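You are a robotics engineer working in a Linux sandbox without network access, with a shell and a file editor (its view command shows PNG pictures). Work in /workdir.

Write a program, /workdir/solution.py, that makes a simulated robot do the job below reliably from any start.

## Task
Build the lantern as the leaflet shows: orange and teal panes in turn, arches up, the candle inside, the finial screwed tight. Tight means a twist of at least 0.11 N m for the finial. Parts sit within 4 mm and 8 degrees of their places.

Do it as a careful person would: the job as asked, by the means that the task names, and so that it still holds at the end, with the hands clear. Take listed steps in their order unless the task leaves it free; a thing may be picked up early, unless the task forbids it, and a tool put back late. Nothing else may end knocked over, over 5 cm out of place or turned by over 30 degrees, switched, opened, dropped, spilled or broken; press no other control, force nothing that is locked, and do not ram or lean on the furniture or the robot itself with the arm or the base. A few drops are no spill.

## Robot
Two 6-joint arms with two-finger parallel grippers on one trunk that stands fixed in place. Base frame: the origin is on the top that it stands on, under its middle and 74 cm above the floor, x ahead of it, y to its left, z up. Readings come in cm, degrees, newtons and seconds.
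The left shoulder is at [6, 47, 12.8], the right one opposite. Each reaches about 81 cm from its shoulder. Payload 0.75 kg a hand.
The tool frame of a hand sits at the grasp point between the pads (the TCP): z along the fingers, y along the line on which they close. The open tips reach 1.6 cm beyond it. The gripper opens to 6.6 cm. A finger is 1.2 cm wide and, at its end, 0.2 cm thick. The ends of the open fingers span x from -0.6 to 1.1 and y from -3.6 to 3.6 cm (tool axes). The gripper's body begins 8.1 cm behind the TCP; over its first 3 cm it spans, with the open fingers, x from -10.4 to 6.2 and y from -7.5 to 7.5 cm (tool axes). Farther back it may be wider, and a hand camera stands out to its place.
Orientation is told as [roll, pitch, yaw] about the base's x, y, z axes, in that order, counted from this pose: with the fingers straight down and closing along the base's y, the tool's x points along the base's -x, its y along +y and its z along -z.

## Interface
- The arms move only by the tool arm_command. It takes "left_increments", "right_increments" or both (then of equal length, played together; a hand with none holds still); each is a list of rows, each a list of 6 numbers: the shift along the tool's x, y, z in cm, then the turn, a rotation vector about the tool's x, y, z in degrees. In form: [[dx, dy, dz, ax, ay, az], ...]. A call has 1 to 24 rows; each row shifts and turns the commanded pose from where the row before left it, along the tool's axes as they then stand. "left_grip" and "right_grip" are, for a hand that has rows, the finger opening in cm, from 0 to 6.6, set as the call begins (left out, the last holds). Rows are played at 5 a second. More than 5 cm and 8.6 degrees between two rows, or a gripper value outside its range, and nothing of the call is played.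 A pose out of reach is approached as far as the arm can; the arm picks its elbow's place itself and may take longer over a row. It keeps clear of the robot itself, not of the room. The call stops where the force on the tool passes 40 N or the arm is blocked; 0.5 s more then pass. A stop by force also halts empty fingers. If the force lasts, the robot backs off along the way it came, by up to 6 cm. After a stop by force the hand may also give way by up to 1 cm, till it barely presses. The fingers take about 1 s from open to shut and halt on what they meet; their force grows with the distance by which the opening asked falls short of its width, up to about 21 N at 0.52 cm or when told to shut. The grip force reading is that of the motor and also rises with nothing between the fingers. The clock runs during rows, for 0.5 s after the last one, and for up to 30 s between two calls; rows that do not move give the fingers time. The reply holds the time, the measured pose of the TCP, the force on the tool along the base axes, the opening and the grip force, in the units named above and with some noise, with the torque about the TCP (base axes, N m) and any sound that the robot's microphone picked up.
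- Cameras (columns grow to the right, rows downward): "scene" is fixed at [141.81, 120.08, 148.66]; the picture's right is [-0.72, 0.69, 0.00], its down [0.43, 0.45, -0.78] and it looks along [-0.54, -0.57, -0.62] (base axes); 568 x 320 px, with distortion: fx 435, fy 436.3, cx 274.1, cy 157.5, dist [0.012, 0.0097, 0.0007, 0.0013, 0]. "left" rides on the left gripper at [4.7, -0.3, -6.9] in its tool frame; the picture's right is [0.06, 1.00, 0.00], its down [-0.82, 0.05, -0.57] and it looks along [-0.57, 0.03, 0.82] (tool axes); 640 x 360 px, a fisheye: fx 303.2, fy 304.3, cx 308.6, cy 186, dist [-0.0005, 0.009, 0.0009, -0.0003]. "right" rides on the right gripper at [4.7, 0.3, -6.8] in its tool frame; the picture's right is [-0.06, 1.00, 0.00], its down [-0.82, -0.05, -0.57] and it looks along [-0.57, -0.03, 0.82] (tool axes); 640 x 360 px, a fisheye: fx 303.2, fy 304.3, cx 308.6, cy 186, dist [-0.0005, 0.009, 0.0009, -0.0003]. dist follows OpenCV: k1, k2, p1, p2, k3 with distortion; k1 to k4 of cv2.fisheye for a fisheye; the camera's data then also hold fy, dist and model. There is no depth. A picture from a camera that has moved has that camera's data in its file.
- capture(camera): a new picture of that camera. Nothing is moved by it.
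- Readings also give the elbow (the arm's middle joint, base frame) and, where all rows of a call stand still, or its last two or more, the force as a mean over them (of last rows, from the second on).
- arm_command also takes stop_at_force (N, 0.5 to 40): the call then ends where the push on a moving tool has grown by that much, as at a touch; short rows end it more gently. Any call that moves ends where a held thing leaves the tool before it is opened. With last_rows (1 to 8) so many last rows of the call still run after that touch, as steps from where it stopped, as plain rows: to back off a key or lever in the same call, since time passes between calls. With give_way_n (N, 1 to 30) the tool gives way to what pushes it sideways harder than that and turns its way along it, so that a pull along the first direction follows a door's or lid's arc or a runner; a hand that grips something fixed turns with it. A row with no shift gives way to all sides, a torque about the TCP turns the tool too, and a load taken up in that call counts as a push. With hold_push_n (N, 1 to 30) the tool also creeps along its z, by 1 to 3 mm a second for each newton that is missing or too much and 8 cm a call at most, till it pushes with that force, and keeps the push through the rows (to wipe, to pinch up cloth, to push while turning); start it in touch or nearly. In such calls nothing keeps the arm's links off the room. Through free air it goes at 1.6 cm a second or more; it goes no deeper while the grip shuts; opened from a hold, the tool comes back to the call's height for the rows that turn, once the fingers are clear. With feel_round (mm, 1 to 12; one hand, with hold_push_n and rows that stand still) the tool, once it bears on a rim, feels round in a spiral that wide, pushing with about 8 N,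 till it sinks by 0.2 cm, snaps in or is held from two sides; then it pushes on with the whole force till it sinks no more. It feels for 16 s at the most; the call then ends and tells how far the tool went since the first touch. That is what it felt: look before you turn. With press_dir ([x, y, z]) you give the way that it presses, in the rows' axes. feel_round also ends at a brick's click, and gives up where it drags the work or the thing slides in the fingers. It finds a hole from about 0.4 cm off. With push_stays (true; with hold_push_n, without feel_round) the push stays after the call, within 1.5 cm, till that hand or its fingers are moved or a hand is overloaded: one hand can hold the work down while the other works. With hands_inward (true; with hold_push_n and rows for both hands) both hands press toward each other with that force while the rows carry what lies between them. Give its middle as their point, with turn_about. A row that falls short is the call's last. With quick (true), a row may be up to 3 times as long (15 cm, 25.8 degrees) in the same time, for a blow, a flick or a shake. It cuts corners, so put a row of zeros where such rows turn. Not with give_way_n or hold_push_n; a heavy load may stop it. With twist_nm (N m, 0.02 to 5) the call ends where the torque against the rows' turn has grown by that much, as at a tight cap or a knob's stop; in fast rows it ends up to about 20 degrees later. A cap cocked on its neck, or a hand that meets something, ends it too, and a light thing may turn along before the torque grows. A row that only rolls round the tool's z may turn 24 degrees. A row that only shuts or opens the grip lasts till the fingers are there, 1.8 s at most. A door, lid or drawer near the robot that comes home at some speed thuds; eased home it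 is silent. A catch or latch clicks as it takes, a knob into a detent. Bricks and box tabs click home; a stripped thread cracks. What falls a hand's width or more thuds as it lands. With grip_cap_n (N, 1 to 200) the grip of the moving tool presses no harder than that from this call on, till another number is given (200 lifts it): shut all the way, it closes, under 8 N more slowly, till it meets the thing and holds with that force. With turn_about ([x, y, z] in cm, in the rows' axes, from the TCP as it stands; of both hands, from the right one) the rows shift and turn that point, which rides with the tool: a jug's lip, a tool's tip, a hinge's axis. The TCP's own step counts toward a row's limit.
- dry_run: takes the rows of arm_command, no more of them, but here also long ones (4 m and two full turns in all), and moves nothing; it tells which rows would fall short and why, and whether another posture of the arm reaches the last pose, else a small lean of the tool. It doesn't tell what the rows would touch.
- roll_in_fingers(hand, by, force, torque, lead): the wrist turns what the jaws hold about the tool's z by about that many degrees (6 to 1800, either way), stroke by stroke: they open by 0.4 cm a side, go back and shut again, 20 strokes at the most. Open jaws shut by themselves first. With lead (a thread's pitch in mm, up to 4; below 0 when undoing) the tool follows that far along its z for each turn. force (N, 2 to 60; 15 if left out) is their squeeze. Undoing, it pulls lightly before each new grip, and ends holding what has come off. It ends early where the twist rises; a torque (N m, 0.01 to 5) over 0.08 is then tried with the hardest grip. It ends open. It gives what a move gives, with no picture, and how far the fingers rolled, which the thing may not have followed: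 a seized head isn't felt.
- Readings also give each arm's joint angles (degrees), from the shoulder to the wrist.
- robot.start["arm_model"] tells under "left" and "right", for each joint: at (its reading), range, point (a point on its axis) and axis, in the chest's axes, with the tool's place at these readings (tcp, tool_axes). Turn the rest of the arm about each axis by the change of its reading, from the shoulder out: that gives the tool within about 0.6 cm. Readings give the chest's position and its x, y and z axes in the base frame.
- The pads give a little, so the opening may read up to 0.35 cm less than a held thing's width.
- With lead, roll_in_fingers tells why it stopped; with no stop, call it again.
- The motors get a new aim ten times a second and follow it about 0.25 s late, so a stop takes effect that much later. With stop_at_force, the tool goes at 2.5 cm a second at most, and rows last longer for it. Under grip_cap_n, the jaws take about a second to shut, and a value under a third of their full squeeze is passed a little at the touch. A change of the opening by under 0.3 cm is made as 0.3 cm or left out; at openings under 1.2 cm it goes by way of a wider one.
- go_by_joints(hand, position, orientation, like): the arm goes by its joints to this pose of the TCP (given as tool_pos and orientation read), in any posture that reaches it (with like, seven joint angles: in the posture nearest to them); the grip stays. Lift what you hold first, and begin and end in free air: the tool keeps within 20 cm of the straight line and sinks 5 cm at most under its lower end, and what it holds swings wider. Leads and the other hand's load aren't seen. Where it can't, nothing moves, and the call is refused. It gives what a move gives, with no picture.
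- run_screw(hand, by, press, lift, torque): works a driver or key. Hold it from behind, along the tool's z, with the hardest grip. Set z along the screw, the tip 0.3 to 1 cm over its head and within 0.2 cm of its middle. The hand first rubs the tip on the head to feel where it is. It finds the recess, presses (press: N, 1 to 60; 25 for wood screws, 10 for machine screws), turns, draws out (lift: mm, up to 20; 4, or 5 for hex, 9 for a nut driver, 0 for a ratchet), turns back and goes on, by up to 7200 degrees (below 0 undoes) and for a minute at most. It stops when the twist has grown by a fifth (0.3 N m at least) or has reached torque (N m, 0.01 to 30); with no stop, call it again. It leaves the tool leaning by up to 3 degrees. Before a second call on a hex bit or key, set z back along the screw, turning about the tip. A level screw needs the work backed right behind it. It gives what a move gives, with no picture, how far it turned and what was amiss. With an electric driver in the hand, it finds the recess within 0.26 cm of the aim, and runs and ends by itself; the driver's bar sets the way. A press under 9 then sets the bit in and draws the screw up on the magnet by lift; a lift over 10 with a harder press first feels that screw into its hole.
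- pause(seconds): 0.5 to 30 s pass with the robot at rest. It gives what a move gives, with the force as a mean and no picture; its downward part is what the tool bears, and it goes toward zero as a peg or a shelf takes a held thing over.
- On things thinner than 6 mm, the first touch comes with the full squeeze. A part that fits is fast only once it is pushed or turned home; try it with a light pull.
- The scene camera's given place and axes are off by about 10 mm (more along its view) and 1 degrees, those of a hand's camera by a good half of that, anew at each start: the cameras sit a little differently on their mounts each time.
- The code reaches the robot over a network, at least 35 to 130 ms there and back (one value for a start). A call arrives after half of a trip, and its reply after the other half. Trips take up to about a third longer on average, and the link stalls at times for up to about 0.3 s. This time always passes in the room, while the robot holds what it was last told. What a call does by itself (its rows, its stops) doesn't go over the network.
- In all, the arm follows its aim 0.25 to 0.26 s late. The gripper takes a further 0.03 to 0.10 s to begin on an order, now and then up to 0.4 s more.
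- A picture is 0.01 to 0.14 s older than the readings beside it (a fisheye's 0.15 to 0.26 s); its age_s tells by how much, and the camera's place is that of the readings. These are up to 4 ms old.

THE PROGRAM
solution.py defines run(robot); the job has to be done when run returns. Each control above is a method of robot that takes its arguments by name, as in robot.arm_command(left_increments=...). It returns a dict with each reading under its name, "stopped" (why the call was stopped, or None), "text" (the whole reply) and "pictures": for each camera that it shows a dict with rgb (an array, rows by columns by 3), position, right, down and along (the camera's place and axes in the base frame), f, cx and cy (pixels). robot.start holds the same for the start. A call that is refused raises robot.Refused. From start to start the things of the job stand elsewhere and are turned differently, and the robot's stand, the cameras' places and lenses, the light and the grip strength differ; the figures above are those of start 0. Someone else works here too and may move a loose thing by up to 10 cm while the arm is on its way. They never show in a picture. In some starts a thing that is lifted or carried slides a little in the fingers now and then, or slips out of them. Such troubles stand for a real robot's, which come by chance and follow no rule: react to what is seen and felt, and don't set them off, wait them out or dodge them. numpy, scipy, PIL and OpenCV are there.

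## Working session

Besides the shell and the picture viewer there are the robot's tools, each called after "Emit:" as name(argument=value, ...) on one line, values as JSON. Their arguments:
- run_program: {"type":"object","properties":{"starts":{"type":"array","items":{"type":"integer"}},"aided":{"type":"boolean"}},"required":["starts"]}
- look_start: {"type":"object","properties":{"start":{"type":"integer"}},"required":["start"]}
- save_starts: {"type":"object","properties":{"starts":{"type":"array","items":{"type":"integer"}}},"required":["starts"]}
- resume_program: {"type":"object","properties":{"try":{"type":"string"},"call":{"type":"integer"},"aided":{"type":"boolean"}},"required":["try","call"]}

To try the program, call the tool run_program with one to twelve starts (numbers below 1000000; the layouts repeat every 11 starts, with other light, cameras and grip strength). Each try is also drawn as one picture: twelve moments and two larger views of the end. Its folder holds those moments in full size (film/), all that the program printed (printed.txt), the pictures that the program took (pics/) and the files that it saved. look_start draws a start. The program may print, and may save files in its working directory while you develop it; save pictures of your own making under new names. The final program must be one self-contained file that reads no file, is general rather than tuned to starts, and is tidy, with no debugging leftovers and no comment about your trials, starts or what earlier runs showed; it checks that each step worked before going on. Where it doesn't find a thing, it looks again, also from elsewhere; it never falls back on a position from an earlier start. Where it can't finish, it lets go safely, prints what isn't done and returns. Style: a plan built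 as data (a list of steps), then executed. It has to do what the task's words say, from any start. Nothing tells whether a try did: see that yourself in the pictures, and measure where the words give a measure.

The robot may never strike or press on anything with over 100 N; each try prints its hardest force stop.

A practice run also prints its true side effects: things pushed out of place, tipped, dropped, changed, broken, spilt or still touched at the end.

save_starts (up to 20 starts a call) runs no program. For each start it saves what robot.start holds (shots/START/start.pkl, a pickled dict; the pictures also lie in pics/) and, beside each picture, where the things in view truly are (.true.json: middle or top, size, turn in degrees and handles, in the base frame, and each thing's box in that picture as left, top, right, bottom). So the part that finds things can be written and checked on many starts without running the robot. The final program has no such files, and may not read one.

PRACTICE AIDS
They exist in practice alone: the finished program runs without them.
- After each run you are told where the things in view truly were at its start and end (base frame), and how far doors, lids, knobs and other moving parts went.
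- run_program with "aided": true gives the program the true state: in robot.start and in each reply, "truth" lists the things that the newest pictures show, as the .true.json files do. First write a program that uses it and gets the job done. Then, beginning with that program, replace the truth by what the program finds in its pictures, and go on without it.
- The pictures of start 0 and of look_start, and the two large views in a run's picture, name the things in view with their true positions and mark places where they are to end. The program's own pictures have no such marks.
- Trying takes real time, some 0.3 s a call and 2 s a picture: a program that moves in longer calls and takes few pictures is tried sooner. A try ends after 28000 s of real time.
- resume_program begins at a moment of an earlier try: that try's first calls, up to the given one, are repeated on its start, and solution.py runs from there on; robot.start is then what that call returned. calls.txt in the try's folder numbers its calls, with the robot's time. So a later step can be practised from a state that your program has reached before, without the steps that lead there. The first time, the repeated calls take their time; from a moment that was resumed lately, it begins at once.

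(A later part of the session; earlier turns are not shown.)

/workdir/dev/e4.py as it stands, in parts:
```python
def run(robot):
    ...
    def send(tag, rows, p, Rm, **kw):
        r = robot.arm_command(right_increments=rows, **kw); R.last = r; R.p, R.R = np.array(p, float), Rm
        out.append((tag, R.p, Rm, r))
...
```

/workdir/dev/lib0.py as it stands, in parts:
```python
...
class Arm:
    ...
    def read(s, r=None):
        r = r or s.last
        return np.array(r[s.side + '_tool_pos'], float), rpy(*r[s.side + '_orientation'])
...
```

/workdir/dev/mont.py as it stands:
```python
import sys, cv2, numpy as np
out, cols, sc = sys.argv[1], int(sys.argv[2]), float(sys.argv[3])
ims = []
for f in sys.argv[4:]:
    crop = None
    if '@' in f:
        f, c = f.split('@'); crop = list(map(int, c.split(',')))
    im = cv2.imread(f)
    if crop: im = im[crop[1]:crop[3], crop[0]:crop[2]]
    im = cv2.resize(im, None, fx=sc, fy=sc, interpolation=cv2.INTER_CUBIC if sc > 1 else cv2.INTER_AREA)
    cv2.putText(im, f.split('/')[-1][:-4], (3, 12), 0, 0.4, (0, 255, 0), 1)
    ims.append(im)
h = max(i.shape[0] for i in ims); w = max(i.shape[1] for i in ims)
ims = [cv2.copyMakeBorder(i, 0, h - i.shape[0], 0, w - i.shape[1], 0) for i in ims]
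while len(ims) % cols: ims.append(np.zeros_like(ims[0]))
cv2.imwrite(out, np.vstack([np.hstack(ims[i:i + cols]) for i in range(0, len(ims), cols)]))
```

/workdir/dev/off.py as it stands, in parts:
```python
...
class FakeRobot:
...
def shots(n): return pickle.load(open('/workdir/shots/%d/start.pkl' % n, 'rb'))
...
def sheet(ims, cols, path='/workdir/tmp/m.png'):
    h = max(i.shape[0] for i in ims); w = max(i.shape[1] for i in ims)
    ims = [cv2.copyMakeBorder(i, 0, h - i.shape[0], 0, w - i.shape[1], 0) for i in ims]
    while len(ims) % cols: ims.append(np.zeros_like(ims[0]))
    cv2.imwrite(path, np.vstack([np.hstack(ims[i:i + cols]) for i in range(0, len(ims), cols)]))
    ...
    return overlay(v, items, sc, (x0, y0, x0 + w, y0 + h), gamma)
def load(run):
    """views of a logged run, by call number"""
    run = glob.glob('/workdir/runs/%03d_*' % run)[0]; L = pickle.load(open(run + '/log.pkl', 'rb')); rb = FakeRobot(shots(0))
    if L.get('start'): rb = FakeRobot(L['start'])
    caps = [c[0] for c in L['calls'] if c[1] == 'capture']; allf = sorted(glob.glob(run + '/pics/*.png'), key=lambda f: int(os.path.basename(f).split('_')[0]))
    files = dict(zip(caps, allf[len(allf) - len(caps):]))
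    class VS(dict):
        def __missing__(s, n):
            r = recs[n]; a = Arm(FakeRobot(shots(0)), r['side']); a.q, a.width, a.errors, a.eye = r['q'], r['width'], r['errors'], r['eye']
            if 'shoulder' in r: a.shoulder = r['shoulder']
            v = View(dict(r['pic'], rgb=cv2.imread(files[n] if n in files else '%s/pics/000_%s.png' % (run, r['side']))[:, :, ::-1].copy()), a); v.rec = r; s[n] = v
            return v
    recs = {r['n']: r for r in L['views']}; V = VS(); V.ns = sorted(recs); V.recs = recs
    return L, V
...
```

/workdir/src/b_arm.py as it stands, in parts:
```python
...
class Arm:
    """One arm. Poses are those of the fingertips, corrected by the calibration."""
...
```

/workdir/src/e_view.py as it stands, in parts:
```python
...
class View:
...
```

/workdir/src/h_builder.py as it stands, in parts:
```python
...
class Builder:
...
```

Emit:
run_program(starts=[110,111,112,113,114,115,116,117,118,119,120], aided=true)

```text
start 110: the program ran to its end; ended at 81 s after 48 calls; force stops 0; side effects: none; picture: runs/028_start110/film.png
truly, at the start (base frame, cm): lantern base middle [18.3, -3.8, 1.3], turned 104.0 degrees; lantern post middle [28.2, -33.6, 7.1], turned 161.0 degrees; orange pane middle [28.2, 15.8, 5.9], turned -173.0 degrees; lantern post middle [29.9, -28.8, 7.1], turned 161.0 degrees; orange pane middle [27.8, 19.4, 5.9], turned -173.0 degrees; lantern post middle [31.5, -24.1, 7.1], turned 161.0 degrees; orange pane middle [27.3, 23.0, 5.9], turned -173.0 degrees; lantern post middle [23.5, -31.9, 7.1], turned 161.0 degrees; teal pane middle [26.9, 26.5, 5.9], turned -173.0 degrees; lantern post middle [25.2, -27.2, 7.1], turned 161.0 degrees; teal pane middle [26.5, 30.1, 5.9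], turned -173.0 degrees; lantern post middle [26.8, -22.5, 7.1], turned 161.0 degrees; teal pane middle [26.0, 33.7, 5.9], turned -173.0 degrees; battery candle middle [11.3, -20.9, 3.9], turned 87.0 degrees; lantern roof middle [5.7, 22.6, 4.1], turned 88.0 degrees; finial middle [16.6, -33.1, 1.9], turned 88.0 degrees
truly, at the end (base frame, cm): lantern base middle [18.3, -3.8, 1.3], turned 104.0 degrees; lantern post middle [28.2, -33.6, 7.1], turned 161.0 degrees; orange pane middle [28.2, 15.8, 5.9], turned -173.0 degrees; lantern post middle [29.9, -28.8, 7.1], turned 161.0 degrees; orange pane middle [27.8, 19.4, 5.9], turned -173.0 degrees; lantern post middle [31.5, -24.1, 7.1], turned 161.0 degrees; orange pane middle [27.3, 23.0, 5.9], turned -173.0 degrees; lantern post middle [23.5, -31.9, 7.1], turned 161.0 degrees; teal pane middle [26.9, 26.5, 5.9], turned -173.0 degrees; lantern post middle [25.2, -27.2, 7.1], turned 161.0 degrees; teal pane middle [26.5, 30.1, 5.9], turned -173.0 degrees; lantern post middle [26.8, -22.5, 7.1], turned 161.0 degrees; teal pane middle [26.0, 33.7, 5.9], turned -173.0 degrees; battery candle middle [11.3, -20.9, 3.9], turned 87.0 degrees; lantern roof middle [5.7, 22.6, 4.1], turned 88.0 degrees; finial middle [16.6, -33.1, 1.9], turned 88.0 degrees

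start 111: the program ran to its end; ended at 80 s after 48 calls; force stops 0; side effects: none; picture: runs/028_start111/film.png
truly, at the start (base frame, cm): lantern base middle [17.4, -2.2, 1.3], turned 56.0 degrees; lantern post middle [26.9, -30.1, 7.1], turned 169.0 degrees; orange pane middle [32.2, 17.8, 5.9], turned -160.0 degrees; lantern post middle [27.8, -25.2, 7.1], turned 169.0 degrees; orange pane middle [31.0, 21.1, 5.9], turned -160.0 degrees; lantern post middle [28.8, -20.3, 7.1], turned 169.0 degrees; orange pane middle [29.7, 24.5, 5.9], turned -160.0 degrees; lantern post middle [22.0, -29.1, 7.1], turned 169.0 degrees; teal pane middle [28.5, 27.9, 5.9], turned -160.0 degrees; lantern post middle [22.9, -24.2, 7.1], turned 169.0 degrees; teal pane middle [27.2, 31.3, 5.9], turned -160.0 degrees; lantern post middle [23.9, -19.3, 7.1], turned 169.0 degrees; teal pane middle [26.0, 34.6, 5.9], turned -160.0 degrees; battery candle middle [12.6, -24.4, 3.9], turned 126.0 degrees; lantern roof middle [2.8, 20.0, 4.1], turned 93.0 degrees; finial middle [3.3, -29.0, 1.9], turned 62.0 degrees
truly, at the end (base frame, cm): lantern base middle [17.4, -2.2, 1.3], turned 56.0 degrees; lantern post middle [26.9, -30.1, 7.1], turned 169.0 degrees; orange pane middle [32.2, 17.8, 5.9], turned -160.0 degrees; lantern post middle [27.8, -25.2, 7.1], turned 169.0 degrees; orange pane middle [31.0, 21.1, 5.9], turned -160.0 degrees; lantern post middle [28.8, -20.3, 7.1], turned 169.0 degrees; orange pane middle [29.7, 24.5, 5.9], turned -160.0 degrees; lantern post middle [22.0, -29.1, 7.1], turned 169.0 degrees; teal pane middle [28.5, 27.9, 5.9], turned -160.0 degrees; lantern post middle [22.9, -24.2, 7.1], turned 169.0 degrees; teal pane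 middle [27.2, 31.3, 5.9], turned -160.0 degrees; lantern post middle [23.9, -19.3, 7.1], turned 169.0 degrees; teal pane middle [26.0, 34.6, 5.9], turned -160.0 degrees; battery candle middle [12.6, -24.4, 3.9], turned 126.0 degrees; lantern roof middle [2.8, 20.0, 4.1], turned 93.0 degrees; finial middle [3.3, -29.0, 1.9], turned 62.0 degrees

start 112: the program ran to its end; ended at 82 s after 48 calls; force stops 0; side effects: none; picture: runs/028_start112/film.png
truly, at the start (base frame, cm): lantern base middle [14.7, -7.2, 1.3], turned 86.0 degrees; lantern post middle [26.0, -33.0, 7.1], turned 151.0 degrees; orange pane middle [24.3, 11.5, 5.9], turned 158.0 degrees; lantern post middle [28.5, -28.6, 7.1], turned 151.0 degrees; orange pane middle [25.7, 14.8, 5.9], turned 158.0 degrees; lantern post middle [30.9, -24.3, 7.1], turned 151.0 degrees; orange pane middle [27.0, 18.2, 5.9], turned 158.0 degrees; lantern post middle [21.7, -30.6, 7.1], turned 151.0 degrees; teal pane middle [28.4, 21.5, 5.9], turned 158.0 degrees; lantern post middle [24.1, -26.2, 7.1], turned 151.0 degrees; teal pane middle [29.7, 24.8, 5.9], turned 158.0 degrees; lantern post middle [26.5, -21.8, 7.1], turned 151.0 degrees; teal pane middle [31.0, 28.2, 5.9], turned 158.0 degrees; battery candle middle [-1.7, -14.9, 3.9], turned 78.0 degrees; lantern roof middle [2.3, 24.1, 4.1], turned 77.0 degrees; pane rack middle [27.7, 19.8, 1.1], turned 68.0 degrees
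truly, at the end (base frame, cm): lantern base middle [14.7, -7.2, 1.3], turned 86.0 degrees; lantern post middle [26.0, -33.0, 7.1], turned 151.0 degrees; orange pane middle [24.3, 11.5, 5.9], turned 158.0 degrees; lantern post middle [28.5, -28.6, 7.1], turned 151.0 degrees; orange pane middle [25.7, 14.8, 5.9], turned 158.0 degrees; lantern post middle [30.9, -24.3, 7.1], turned 151.0 degrees; orange pane middle [27.0, 18.2, 5.9], turned 158.0 degrees; lantern post middle [21.7, -30.6, 7.1], turned 151.0 degrees; teal pane middle [28.4, 21.5, 5.9], turned 158.0 degrees; lantern post middle [24.1, -26.2, 7.1], turned 151.0 degrees; teal pane middle [29.7, 24.8, 5.9], turned 158.0 degrees; lantern post middle [26.5, -21.8, 7.1], turned 151.0 degrees; teal pane middle [31.0, 28.2, 5.9], turned 158.0 degrees; battery candle middle [-1.7, -14.9, 3.9], turned 78.0 degrees; lantern roof middle [2.3, 24.1, 4.1], turned 77.0 degrees; finial middle [4.9, -30.7, 1.9], turned 99.0 degrees

start 113: the program ran to its end; ended at 79 s after 48 calls; force stops 0; side effects: none; picture: runs/028_start113/film.png
truly, at the start (base frame, cm): lantern base middle [15.0, 4.0, 1.3], turned -89.0 degrees; lantern post middle [3.9, 28.4, 7.1], turned 17.0 degrees; orange pane middle [4.3, -9.8, 5.9], turned -14.0 degrees; lantern post middle [5.4, 23.6, 7.1], turned 17.0 degrees; orange pane middle [3.4, -13.3, 5.9], turned -14.0 degrees; lantern post middle [6.8, 18.9, 7.1], turned 17.0 degrees; orange pane middle [2.6, -16.8, 5.9], turned -14.0 degrees; lantern post middle [8.7, 29.9, 7.1], turned 17.0 degrees; teal pane middle [1.7, -20.2, 5.9], turned -14.0 degrees; lantern post middle [10.2, 25.1, 7.1], turned 17.0 degrees; teal pane middle [0.8, -23.7, 5.9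], turned -14.0 degrees; lantern post middle [11.6, 20.3, 7.1], turned 17.0 degrees; teal pane middle [-0.1, -27.2, 5.9], turned -14.0 degrees; battery candle middle [26.6, 23.1, 3.9], turned -78.0 degrees; lantern roof middle [30.1, -23.0, 4.1], turned -69.0 degrees; finial middle [33.1, 26.0, 1.9], turned -107.0 degrees
truly, at the end (base frame, cm): lantern base middle [15.0, 4.0, 1.3], turned -89.0 degrees; lantern post middle [3.9, 28.4, 7.1], turned 17.0 degrees; orange pane middle [4.3, -9.8, 5.9], turned -14.0 degrees; lantern post middle [5.4, 23.6, 7.1], turned 17.0 degrees; orange pane middle [3.4, -13.3, 5.9], turned -14.0 degrees; lantern post middle [6.8, 18.9, 7.1], turned 17.0 degrees; orange pane middle [2.6, -16.8, 5.9], turned -14.0 degrees; lantern post middle [8.7, 29.9, 7.1], turned 17.0 degrees; teal pane middle [1.7, -20.2, 5.9], turned -14.0 degrees; lantern post middle [10.2, 25.1, 7.1], turned 17.0 degrees; teal pane middle [0.8, -23.7, 5.9], turned -14.0 degrees; lantern post middle [11.6, 20.3, 7.1], turned 17.0 degrees; teal pane middle [-0.1, -27.2, 5.9], turned -14.0 degrees; battery candle middle [26.6, 23.1, 3.9], turned -78.0 degrees; lantern roof middle [30.1, -23.0, 4.1], turned -69.0 degrees; finial middle [33.1, 26.0, 1.9], turned -107.0 degrees

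start 114: the program ran to its end; ended at 81 s after 48 calls; force stops 0; side effects: none; picture: runs/028_start114/film.png
truly, at the start (base frame, cm): lantern base middle [19.5, 3.9, 1.3], turned -113.0 degrees; lantern post middle [6.3, 30.7, 7.1], turned -7.0 degrees; orange pane middle [2.7, -10.3, 5.9], turned -7.0 degrees; lantern post middle [5.6, 25.7, 7.1], turned -7.0 degrees; orange pane middle [2.3, -13.9, 5.9], turned -7.0 degrees; lantern post middle [5.0, 20.8, 7.1], turned -7.0 degrees; orange pane middle [1.8, -17.4, 5.9], turned -7.0 degrees; lantern post middle [11.2, 30.1, 7.1], turned -7.0 degrees; teal pane middle [1.3, -21.0, 5.9], turned -7.0 degrees; lantern post middle [10.6, 25.1, 7.1], turned -7.0 degrees; teal pane middle [0.9, -24.6, 5.9], turned -7.0 degrees; lantern post middle [10.0, 20.1, 7.1], turned -7.0 degrees; teal pane middle [0.4, -28.2, 5.9], turned -7.0 degrees; battery candle middle [19.7, 26.3, 3.9], turned -114.0 degrees; lantern roof middle [21.1, -26.4, 4.1], turned -100.0 degrees; finial middle [30.4, 29.3, 1.9], turned -112.0 degrees
truly, at the end (base frame, cm): lantern base middle [19.5, 3.9, 1.3], turned -113.0 degrees; lantern post middle [6.3, 30.7, 7.1], turned -7.0 degrees; orange pane middle [2.7, -10.3, 5.9], turned -7.0 degrees; lantern post middle [5.6, 25.7, 7.1], turned -7.0 degrees; orange pane middle [2.3, -13.9, 5.9], turned -7.0 degrees; lantern post middle [5.0, 20.8, 7.1], turned -7.0 degrees; orange pane middle [1.8, -17.4, 5.9], turned -7.0 degrees; lantern post middle [11.2, 30.1, 7.1], turned -7.0 degrees; teal pane middle [1.3, -21.0, 5.9], turned -7.0 degrees; lantern post middle [10.6, 25.1, 7.1], turned -7.0 degrees; teal pane middle [0.9, -24.6, 5.9], turned -7.0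 degrees; lantern post middle [10.0, 20.1, 7.1], turned -7.0 degrees; teal pane middle [0.4, -28.2, 5.9], turned -7.0 degrees; battery candle middle [19.7, 26.3, 3.9], turned -114.0 degrees; lantern roof middle [21.1, -26.4, 4.1], turned -100.0 degrees; finial middle [30.4, 29.3, 1.9], turned -112.0 degrees

start 115: the program ran to its end; ended at 82 s after 48 calls; force stops 0; side effects: none; picture: runs/028_start115/film.png
truly, at the start (base frame, cm): lantern base middle [17.7, 3.1, 1.3], turned -123.0 degrees; lantern post middle [2.1, 32.4, 7.1], turned -6.0 degrees; orange pane middle [4.8, -15.0, 5.9], turned -12.0 degrees; lantern post middle [1.6, 27.4, 7.1], turned -6.0 degrees; orange pane middle [4.1, -18.6, 5.9], turned -12.0 degrees; lantern post middle [1.1, 22.4, 7.1], turned -6.0 degrees; orange pane middle [3.3, -22.1, 5.9], turned -12.0 degrees; lantern post middle [7.1, 31.9, 7.1], turned -6.0 degrees; teal pane middle [2.6, -25.6, 5.9], turned -12.0 degrees; lantern post middle [6.6, 26.9, 7.1], turned -6.0 degrees; teal pane middle [1.8, -29.1, 5.9], turned -12.0 degrees; lantern post middle [6.1, 21.9, 7.1], turned -6.0 degrees; teal pane middle [1.1, -32.6, 5.9], turned -12.0 degrees; battery candle middle [30.8, 23.3, 3.9], turned -96.0 degrees; lantern roof middle [23.0, -20.0, 4.1], turned -82.0 degrees; finial middle [13.6, 33.4, 1.9], turned -66.0 degrees
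truly, at the end (base frame, cm): lantern base middle [17.7, 3.1, 1.3], turned -123.0 degrees; lantern post middle [2.1, 32.4, 7.1], turned -6.0 degrees; orange pane middle [4.8, -15.0, 5.9], turned -12.0 degrees; lantern post middle [1.6, 27.4, 7.1], turned -6.0 degrees; orange pane middle [4.1, -18.6, 5.9], turned -12.0 degrees; lantern post middle [1.1, 22.4, 7.1], turned -6.0 degrees; orange pane middle [3.3, -22.1, 5.9], turned -12.0 degrees; lantern post middle [7.1, 31.9, 7.1], turned -6.0 degrees; teal pane middle [2.6, -25.6, 5.9], turned -12.0 degrees; lantern post middle [6.6, 26.9, 7.1], turned -6.0 degrees; teal pane middle [1.8, -29.1, 5.9], turned -12.0 degrees; lantern post middle [6.1, 21.9, 7.1], turned -6.0 degrees; teal pane middle [1.1, -32.6, 5.9], turned -12.0 degrees; battery candle middle [30.8, 23.3, 3.9], turned -96.0 degrees; lantern roof middle [23.0, -20.0, 4.1], turned -82.0 degrees; finial middle [13.6, 33.4, 1.9], turned -66.0 degrees

start 116: the program ran to its end; ended at 80 s after 48 calls; force stops 0; side effects: none; picture: runs/028_start116/film.png
truly, at the start (base frame, cm): lantern base middle [15.9, -3.9, 1.3], turned 75.0 degrees; lantern post middle [23.1, -33.6, 7.1], turned 164.0 degrees; orange pane middle [19.7, 10.2, 5.9], turned 179.0 degrees; lantern post middle [24.5, -28.8, 7.1], turned 164.0 degrees; orange pane middle [19.8, 13.8, 5.9], turned 179.0 degrees; lantern post middle [25.9, -24.0, 7.1], turned 164.0 degrees; orange pane middle [19.8, 17.4, 5.9], turned 179.0 degrees; lantern post middle [18.3, -32.3, 7.1], turned 164.0 degrees; teal pane middle [19.9, 21.0, 5.9], turned 179.0 degrees; lantern post middle [19.7, -27.5, 7.1], turned 164.0 degrees; teal pane middle [19.9, 24.6,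 5.9], turned 179.0 degrees; lantern post middle [21.0, -22.7, 7.1], turned 164.0 degrees; teal pane middle [20.0, 28.2, 5.9], turned 179.0 degrees; battery candle middle [11.1, -25.3, 3.9], turned 58.0 degrees; lantern roof middle [5.4, 21.7, 4.1], turned 93.0 degrees; finial middle [1.5, -27.3, 1.9], turned 85.0 degrees
truly, at the end (base frame, cm): lantern base middle [15.9, -3.9, 1.3], turned 75.0 degrees; lantern post middle [23.1, -33.6, 7.1], turned 164.0 degrees; orange pane middle [19.7, 10.2, 5.9], turned 179.0 degrees; lantern post middle [24.5, -28.8, 7.1], turned 164.0 degrees; orange pane middle [19.8, 13.8, 5.9], turned 179.0 degrees; lantern post middle [25.9, -24.0, 7.1], turned 164.0 degrees; orange pane middle [19.8, 17.4, 5.9], turned 179.0 degrees; lantern post middle [18.3, -32.3, 7.1], turned 164.0 degrees; teal pane middle [19.9, 21.0, 5.9], turned 179.0 degrees; lantern post middle [19.7, -27.5, 7.1], turned 164.0 degrees; teal pane middle [19.9, 24.6, 5.9], turned 179.0 degrees; lantern post middle [21.0, -22.7, 7.1], turned 164.0 degrees; teal pane middle [20.0, 28.2, 5.9], turned 179.0 degrees; battery candle middle [11.1, -25.3, 3.9], turned 58.0 degrees; lantern roof middle [5.4, 21.7, 4.1], turned 93.0 degrees; finial middle [1.5, -27.3, 1.9], turned 85.0 degrees

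start 117: the program ran to its end; ended at 8 s after 3 calls; force stops 0; side effects: none; picture: runs/028_start117/film.png
truly, at the start (base frame, cm): lantern base middle [18.4, 3.3, 1.3], turned 116.0 degrees; lantern post middle [24.1, -27.8, 7.1], turned 151.0 degrees; orange pane middle [27.8, 20.4, 5.9], turned 166.0 degrees; lantern post middle [26.5, -23.4, 7.1], turned 151.0 degrees; orange pane middle [28.6, 23.9, 5.9], turned 166.0 degrees; lantern post middle [28.9, -19.0, 7.1], turned 151.0 degrees; orange pane middle [29.4, 27.4, 5.9], turned 166.0 degrees; lantern post middle [19.7, -25.4, 7.1], turned 151.0 degrees; teal pane middle [30.3, 30.9, 5.9], turned 166.0 degrees; lantern post middle [22.1, -21.0, 7.1], turned 151.0 degrees; teal pane middle [31.1, 34.4, 5.9], turned 166.0 degrees; lantern post middle [24.5, -16.6, 7.1], turned 151.0 degrees; teal pane middle [32.0, 37.9, 5.9], turned 166.0 degrees; battery candle middle [-2.1, -8.1, 3.9], turned 99.0 degrees; lantern roof middle [5.9, 26.2, 4.1], turned 92.0 degrees; finial middle [3.1, -15.4, 1.9], turned 108.0 degrees
truly, at the end (base frame, cm): lantern base middle [18.4, 3.3, 1.3], turned 116.0 degrees; lantern post middle [24.1, -27.8, 7.1], turned 151.0 degrees; orange pane middle [27.8, 20.4, 5.9], turned 166.0 degrees; lantern post middle [26.5, -23.4, 7.1], turned 151.0 degrees; orange pane middle [28.6, 23.9, 5.9], turned 166.0 degrees; lantern post middle [28.9, -19.0, 7.1], turned 151.0 degrees; orange pane middle [29.4, 27.4, 5.9], turned 166.0 degrees; lantern post middle [19.7, -25.4, 7.1], turned 151.0 degrees; teal pane middle [30.3, 30.9, 5.9], turned 166.0 degrees; lantern post middle [22.1, -21.0, 7.1], turned 151.0 degrees; teal pane middle [31.1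, 34.4, 5.9], turned 166.0 degrees; lantern post middle [24.5, -16.6, 7.1], turned 151.0 degrees; teal pane middle [32.0, 37.9, 5.9], turned 166.0 degrees; battery candle middle [-2.1, -8.1, 3.9], turned 99.0 degrees; lantern roof middle [5.9, 26.2, 4.1], turned 92.0 degrees; finial middle [3.1, -15.4, 1.9], turned 108.0 degrees
Traceback (most recent call last):
  File "solution.py", line 871, in run
    try: main(robot)
         ~~~~^^^^^^^
  File "solution.py", line 881, in main
    A.travel(hand_pose(x, -s * y, 27, s * yaw, 15), 22, still=1); b.look(A)
    ~~~~~~~~^^^^^^^^^^^^^^^^^^^^^^^^^^^^^^^^^^^^^^^^^^^^^^^^^^^^
  File "solution.py", line 257, in travel
    raise Trouble("the %s arm was stopped on its way" % self.side)
<run_path>.Trouble: the right arm was stopped on its way

start 118: the program ran to its end; ended at 81 s after 48 calls; force stops 0; side effects: none; picture: runs/028_start118/film.png
truly, at the start (base frame, cm): lantern base middle [18.8, -1.0, 1.3], turned 94.0 degrees; lantern post middle [21.2, -29.3, 7.1], turned 154.0 degrees; orange pane middle [29.2, 12.9, 5.9], turned -165.0 degrees; lantern post middle [23.4, -24.8, 7.1], turned 154.0 degrees; orange pane middle [28.3, 16.4, 5.9], turned -165.0 degrees; lantern post middle [25.6, -20.3, 7.1], turned 154.0 degrees; orange pane middle [27.3, 19.8, 5.9], turned -165.0 degrees; lantern post middle [16.7, -27.2, 7.1], turned 154.0 degrees; teal pane middle [26.4, 23.3, 5.9], turned -165.0 degrees; lantern post middle [18.9, -22.7, 7.1], turned 154.0 degrees; teal pane middle [25.5, 26.8, 5.9], turned -165.0 degrees; lantern post middle [21.1, -18.2, 7.1], turned 154.0 degrees; teal pane middle [24.6, 30.3, 5.9], turned -165.0 degrees; battery candle middle [0.9, -17.0, 3.9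], turned 58.0 degrees; lantern roof middle [8.7, 24.2, 4.1], turned 74.0 degrees; finial middle [5.9, -34.1, 1.9], turned 110.0 degrees
truly, at the end (base frame, cm): lantern base middle [18.8, -1.0, 1.3], turned 94.0 degrees; lantern post middle [21.2, -29.3, 7.1], turned 154.0 degrees; orange pane middle [29.2, 12.9, 5.9], turned -165.0 degrees; lantern post middle [23.4, -24.8, 7.1], turned 154.0 degrees; orange pane middle [28.3, 16.4, 5.9], turned -165.0 degrees; lantern post middle [25.6, -20.3, 7.1], turned 154.0 degrees; orange pane middle [27.3, 19.8, 5.9], turned -165.0 degrees; lantern post middle [16.7, -27.2, 7.1], turned 154.0 degrees; teal pane middle [26.4, 23.3, 5.9], turned -165.0 degrees; lantern post middle [18.9, -22.7, 7.1], turned 154.0 degrees; teal pane middle [25.5, 26.8, 5.9], turned -165.0 degrees; lantern post middle [21.1, -18.2, 7.1], turned 154.0 degrees; teal pane middle [24.6, 30.3, 5.9], turned -165.0 degrees; battery candle middle [0.9, -17.0, 3.9], turned 58.0 degrees; lantern roof middle [8.7, 24.2, 4.1], turned 74.0 degrees; finial middle [5.9, -34.1, 1.9], turned 110.0 degrees

start 119: the program ran to its end; ended at 79 s after 48 calls; force stops 0; side effects: none; picture: runs/028_start119/film.png
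truly, at the start (base frame, cm): lantern base middle [15.0, -5.7, 1.3], turned 92.0 degrees; lantern post middle [25.4, -36.9, 7.1], turned -149.0 degrees; orange pane middle [22.1, 10.9, 5.9], turned 161.0 degrees; lantern post middle [22.8, -32.6, 7.1], turned -149.0 degrees; orange pane middle [23.3, 14.3, 5.9], turned 161.0 degrees; lantern post middle [20.3, -28.3, 7.1], turned -149.0 degrees; orange pane middle [24.5, 17.7, 5.9], turned 161.0 degrees; lantern post middle [21.1, -39.5, 7.1], turned -149.0 degrees; teal pane middle [25.6, 21.1, 5.9], turned 161.0 degrees; lantern post middle [18.5, -35.2, 7.1], turned -149.0 degrees; teal pane middle [26.8, 24.5, 5.9], turned 161.0 degrees; lantern post middle [16.0, -30.9, 7.1], turned -149.0 degrees; teal pane middle [28.0, 27.9, 5.9], turned 161.0 degrees; battery candle middle [7.4, -24.5, 3.9], turned 98.0 degrees; lantern roof middle [7.7, 15.3, 4.1], turned 94.0 degrees; finial middle [2.2, -33.6, 1.9], turned 126.0 degrees
truly, at the end (base frame, cm): lantern base middle [15.0, -5.7, 1.3], turned 92.0 degrees; lantern post middle [25.4, -36.9, 7.1], turned -149.0 degrees; orange pane middle [22.1, 10.9, 5.9], turned 161.0 degrees; lantern post middle [22.8, -32.6, 7.1], turned -149.0 degrees; orange pane middle [23.3, 14.3, 5.9], turned 161.0 degrees; lantern post middle [20.3, -28.3, 7.1], turned -149.0 degrees; orange pane middle [24.5, 17.7, 5.9], turned 161.0 degrees; lantern post middle [21.1, -39.5, 7.1], turned -149.0 degrees; teal pane middle [25.6, 21.1, 5.9], turned 161.0 degrees; lantern post middle [18.5, -35.2, 7.1], turned -149.0 degrees; teal pane middle [26.8, 24.5, 5.9], turned 161.0 degrees; lantern post middle [16.0, -30.9, 7.1], turned -149.0 degrees; teal pane middle [28.0, 27.9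, 5.9], turned 161.0 degrees; battery candle middle [7.4, -24.5, 3.9], turned 98.0 degrees; lantern roof middle [7.7, 15.3, 4.1], turned 94.0 degrees; finial middle [2.2, -33.6, 1.9], turned 126.0 degrees

start 120: the program ran to its end; ended at 83 s after 48 calls; force stops 0; side effects: none; picture: runs/028_start120/film.png
truly, at the start (base frame, cm): lantern base middle [19.6, -4.1, 1.3], turned 72.0 degrees; lantern post middle [23.3, -34.6, 7.1], turned 143.0 degrees; orange pane middle [23.6, 11.8, 5.9], turned 167.0 degrees; lantern post middle [26.3, -30.6, 7.1], turned 143.0 degrees; orange pane middle [24.4, 15.3, 5.9], turned 167.0 degrees; lantern post middle [29.3, -26.6, 7.1], turned 143.0 degrees; orange pane middle [25.2, 18.8, 5.9], turned 167.0 degrees; lantern post middle [19.3, -31.6, 7.1], turned 143.0 degrees; teal pane middle [26.0, 22.3, 5.9], turned 167.0 degrees; lantern post middle [22.3, -27.6, 7.1], turned 143.0 degrees; teal pane middle [26.9, 25.8, 5.9], turned 167.0 degrees; lantern post middle [25.3, -23.6, 7.1], turned 143.0 degrees; teal pane middle [27.7, 29.3, 5.9], turned 167.0 degrees; battery candle middle [4.7, -21.3, 3.9], turned 83.0 degrees; lantern roof middle [3.0, 21.2, 4.1], turned 87.0 degrees; finial middle [12.9, -33.4, 1.9], turned 98.0 degrees
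truly, at the end (base frame, cm): lantern base middle [19.6, -4.1, 1.3], turned 72.0 degrees; lantern post middle [23.3, -34.6, 7.1], turned 143.0 degrees; orange pane middle [23.6, 11.8, 5.9], turned 167.0 degrees; lantern post middle [26.3, -30.6, 7.1], turned 143.0 degrees; orange pane middle [24.4, 15.3, 5.9], turned 167.0 degrees; lantern post middle [29.3, -26.6, 7.1], turned 143.0 degrees; orange pane middle [25.2, 18.8, 5.9], turned 167.0 degrees; lantern post middle [19.3, -31.6, 7.1], turned 143.0 degrees; teal pane middle [26.0, 22.3, 5.9], turned 167.0 degrees; lantern post middle [22.3, -27.6, 7.1], turned 143.0 degrees; teal pane middle [26.9, 25.8, 5.9], turned 167.0 degrees; lantern post middle [25.3, -23.6, 7.1], turned 143.0 degrees; teal pane middle [27.7, 29.3, 5.9], turned 167.0 degrees; battery candle middle [4.7, -21.3, 3.9], turned 83.0 degrees; lantern roof middle [3.0, 21.2, 4.1], turned 87.0 degrees; finial middle [12.9, -33.4, 1.9], turned 98.0 degrees
```

```bash
cd /workdir
python - <<'E'
s=open('dev/off.py').read()
s=s.replace("def load(run):","def load(run, start=None):").replace("""glob.glob('/workdir/runs/%03d_*' % run)[0];""","""glob.glob('/workdir/runs/%03d_start%s' % (run, '*' if start is None else start))[0];""")
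s=s.replace("    if L.get('start'): rb = FakeRobot(L['start'])\n","""    if L.get('start') and 'arm_model' in L['start'] and L['start']['pictures']: rb = FakeRobot(L['start'])
    L['dir'] = run
""").replace("a = Arm(FakeRobot(shots(0)), r['side'])","a = Arm(rb, r['side'])")
s+='''
def replay(run, start):
    """fresh arms and views (sharing the arms) of a logged run"""
    L, V = load(run, start); b = Builder(FakeRobot(L['start'])); arms = {a.side: a for a in b.arms}; out = []
    for r in L['views']:
        a = arms[r['side']]; a.q, a.width = r['q'], r['width']
        rgb = V[r['n']].rgb if r['n'] else cv2.imread('%s/pics/000_%s.png' % (L['dir'], r['side']))[:, :, ::-1].copy()
        v = View(dict(r['pic'], rgb=rgb), a); v.rec = r; out.append(v)
    tr = {}
    for r in L['views']:
        for t in r['truth'] or []: tr[t['name'], round(t['centre'][0]), round(t['centre'][1])] = t
    return b, out, list(tr.values())
'''
open('dev/off.py','w').write(s)
E
cat > tmp/t.py <<'E'
exec(open('dev/off.py').read())
L,V=load(28,117)
for n,name,kw,r in L['calls']: print(n,len(kw.get('right_increments',kw.get('left_increments'))),r['stopped'],r['right_joint angles'],r['right_tool_pos'],[l for l in r['text'].split('\n') if not l.startswith(('left','right','chest','time'))])
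print(L['start']['right_joint angles'],L['start']['left_joint angles'])
b,W,tr=replay(28,112); print(len(W))
sheet([cv2.resize(v.rgb[:,:,::-1],None,fx=.6,fy=.6,interpolation=cv2.INTER_AREA) for v in W[2:8]+W[13:19]],3)
for s in range(110,121):
    L,V=load(28,s); print(s,{(tuple(t['centre']),t['yaw'],t['tilt'],tuple(t['size'])) for r in L['views'] for t in r['truth'] or [] if 'leaflet' in t['name']})
E
python tmp/t.py
```

```text
1 9 None [52.5, 19.0, 0.0, 67.3, 0.0, 94.6, 52.2] [33.36, -11.26, 21.16] []
2 10 None [44.6, -20.0, 0.0, 109.0, 0.1, 90.5, 24.5] [24.13, -29.08, 23.56] []
3 16 stopped in row 11 (right hand): the arm was blocked (upper arm on something outside); the commanded pose is now the measured one [63.4, -22.0, 0.0, 105.6, -1.8, 105.5, 2.4] [15.9, -28.52, 26.49] ['the right upper arm leant on something, up to 44 N', 'hardest press of base, trunk or arm so far: 42 N', 'stops so far: 1', 'stopped in row 11 (right hand): the arm was blocked (upper arm on something outside); the commanded pose is now the measured one']
[52.5, 19.0, 0.0, 67.3, 0.0, 94.6, 52.2] [42.0, 12.0, 0.0, 77.4, 0.0, 91.4, 41.7]
24
110 set()
111 set()
112 set()
113 set()
114 set()
115 set()
116 set()
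117 set()
118 set()
119 set()
120 set()
```

View /workdir/tmp/m.png

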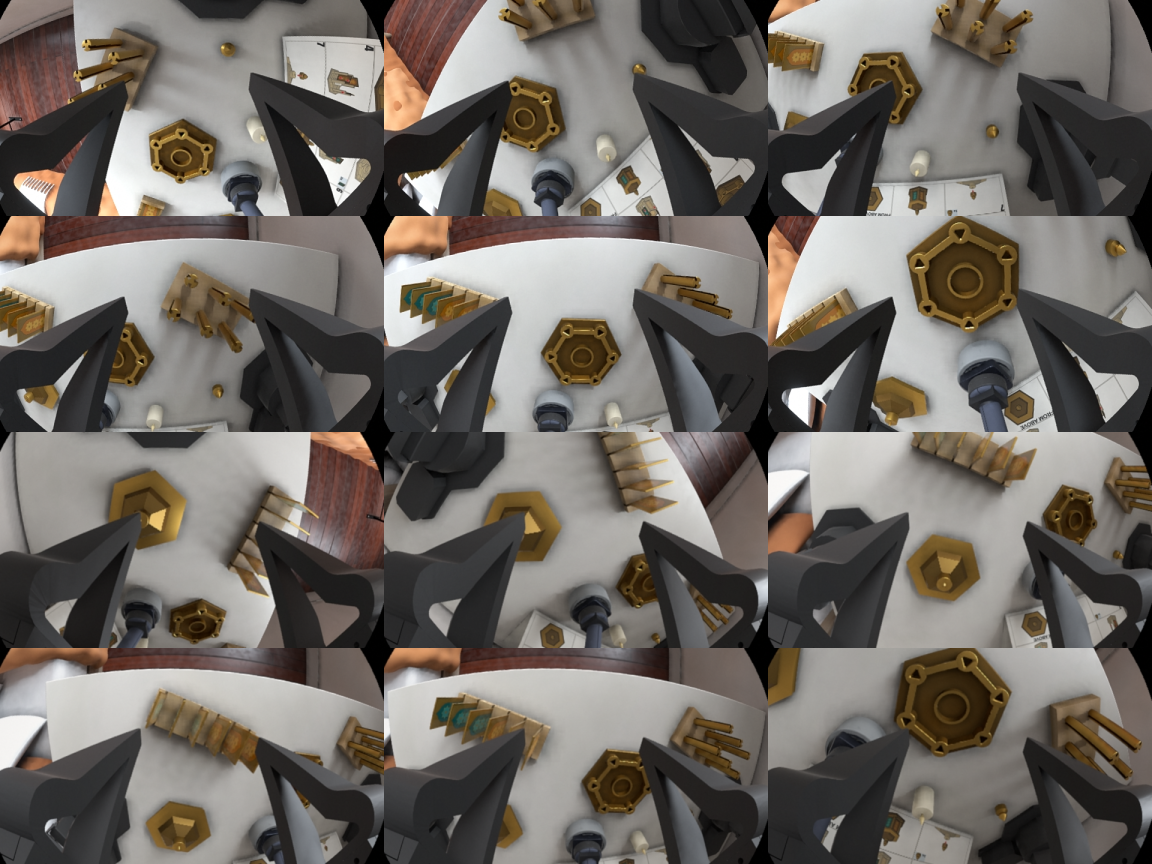

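```bash
cd /workdir; python dev/mont.py tmp/m.png 2 1.1 $(ls runs/028_start117/film/* | tail -2) shots/7/pics/*scene.png runs/028_start117/pics/000_right.png; python - <<'E'
import pickle
for n in (0,7):
    s=pickle.load(open('/workdir/shots/%d/start.pkl'%n,'rb')); p=s['pictures']['scene']; print(n,p['position'],p['along'], s['right_joint angles'], s['left_joint angles'])
E
cat dev/e9.py
```

```text
0 [141.81 120.08 148.66] [-0.542  -0.567  -0.6204] [40.4, 6.1, 0.0, 85.3, 0.2, 89.4, 40.0] [55.6, 36.0, 0.0, 39.6, 0.0, 105.4, 55.3]
7 [49.42 66.26 82.99] [-0.2656 -0.6193 -0.7389] [51.7, 14.5, 0.0, 74.0, 0.0, 92.4, 51.3] [40.9, 8.1, 0.0, 82.8, 0.1, 90.0, 40.7]
def lean(q): return 30*np.sin(np.radians(-q[1]))*np.sin(np.radians(q[0]))+3.5*abs(np.cos(np.radians(q[0])))
def run(robot):
    for side in ('left', 'right'):
        A = Arm(robot, side); s = A.sign
        A.move(A.raised(A.pose, 26)); A.move(hand_pose(9, -s * 20, 26, 80 * s)); hit = False
        for r in np.arange(25, 11, -0.7):
            A.move(hand_pose(8, -s * (47 - r), 26, 80 * s), learn=0)
            if 'leant' in A.reply['text'] or A.reply['stopped']: hit = True; break
        print(side, hit, round(lean(A.q), 1), [l for l in A.reply['text'].split('\n') if 'leant' in l], A.reply['stopped'])
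        A.move(hand_pose(25, -s * 28, 26, 0))
```

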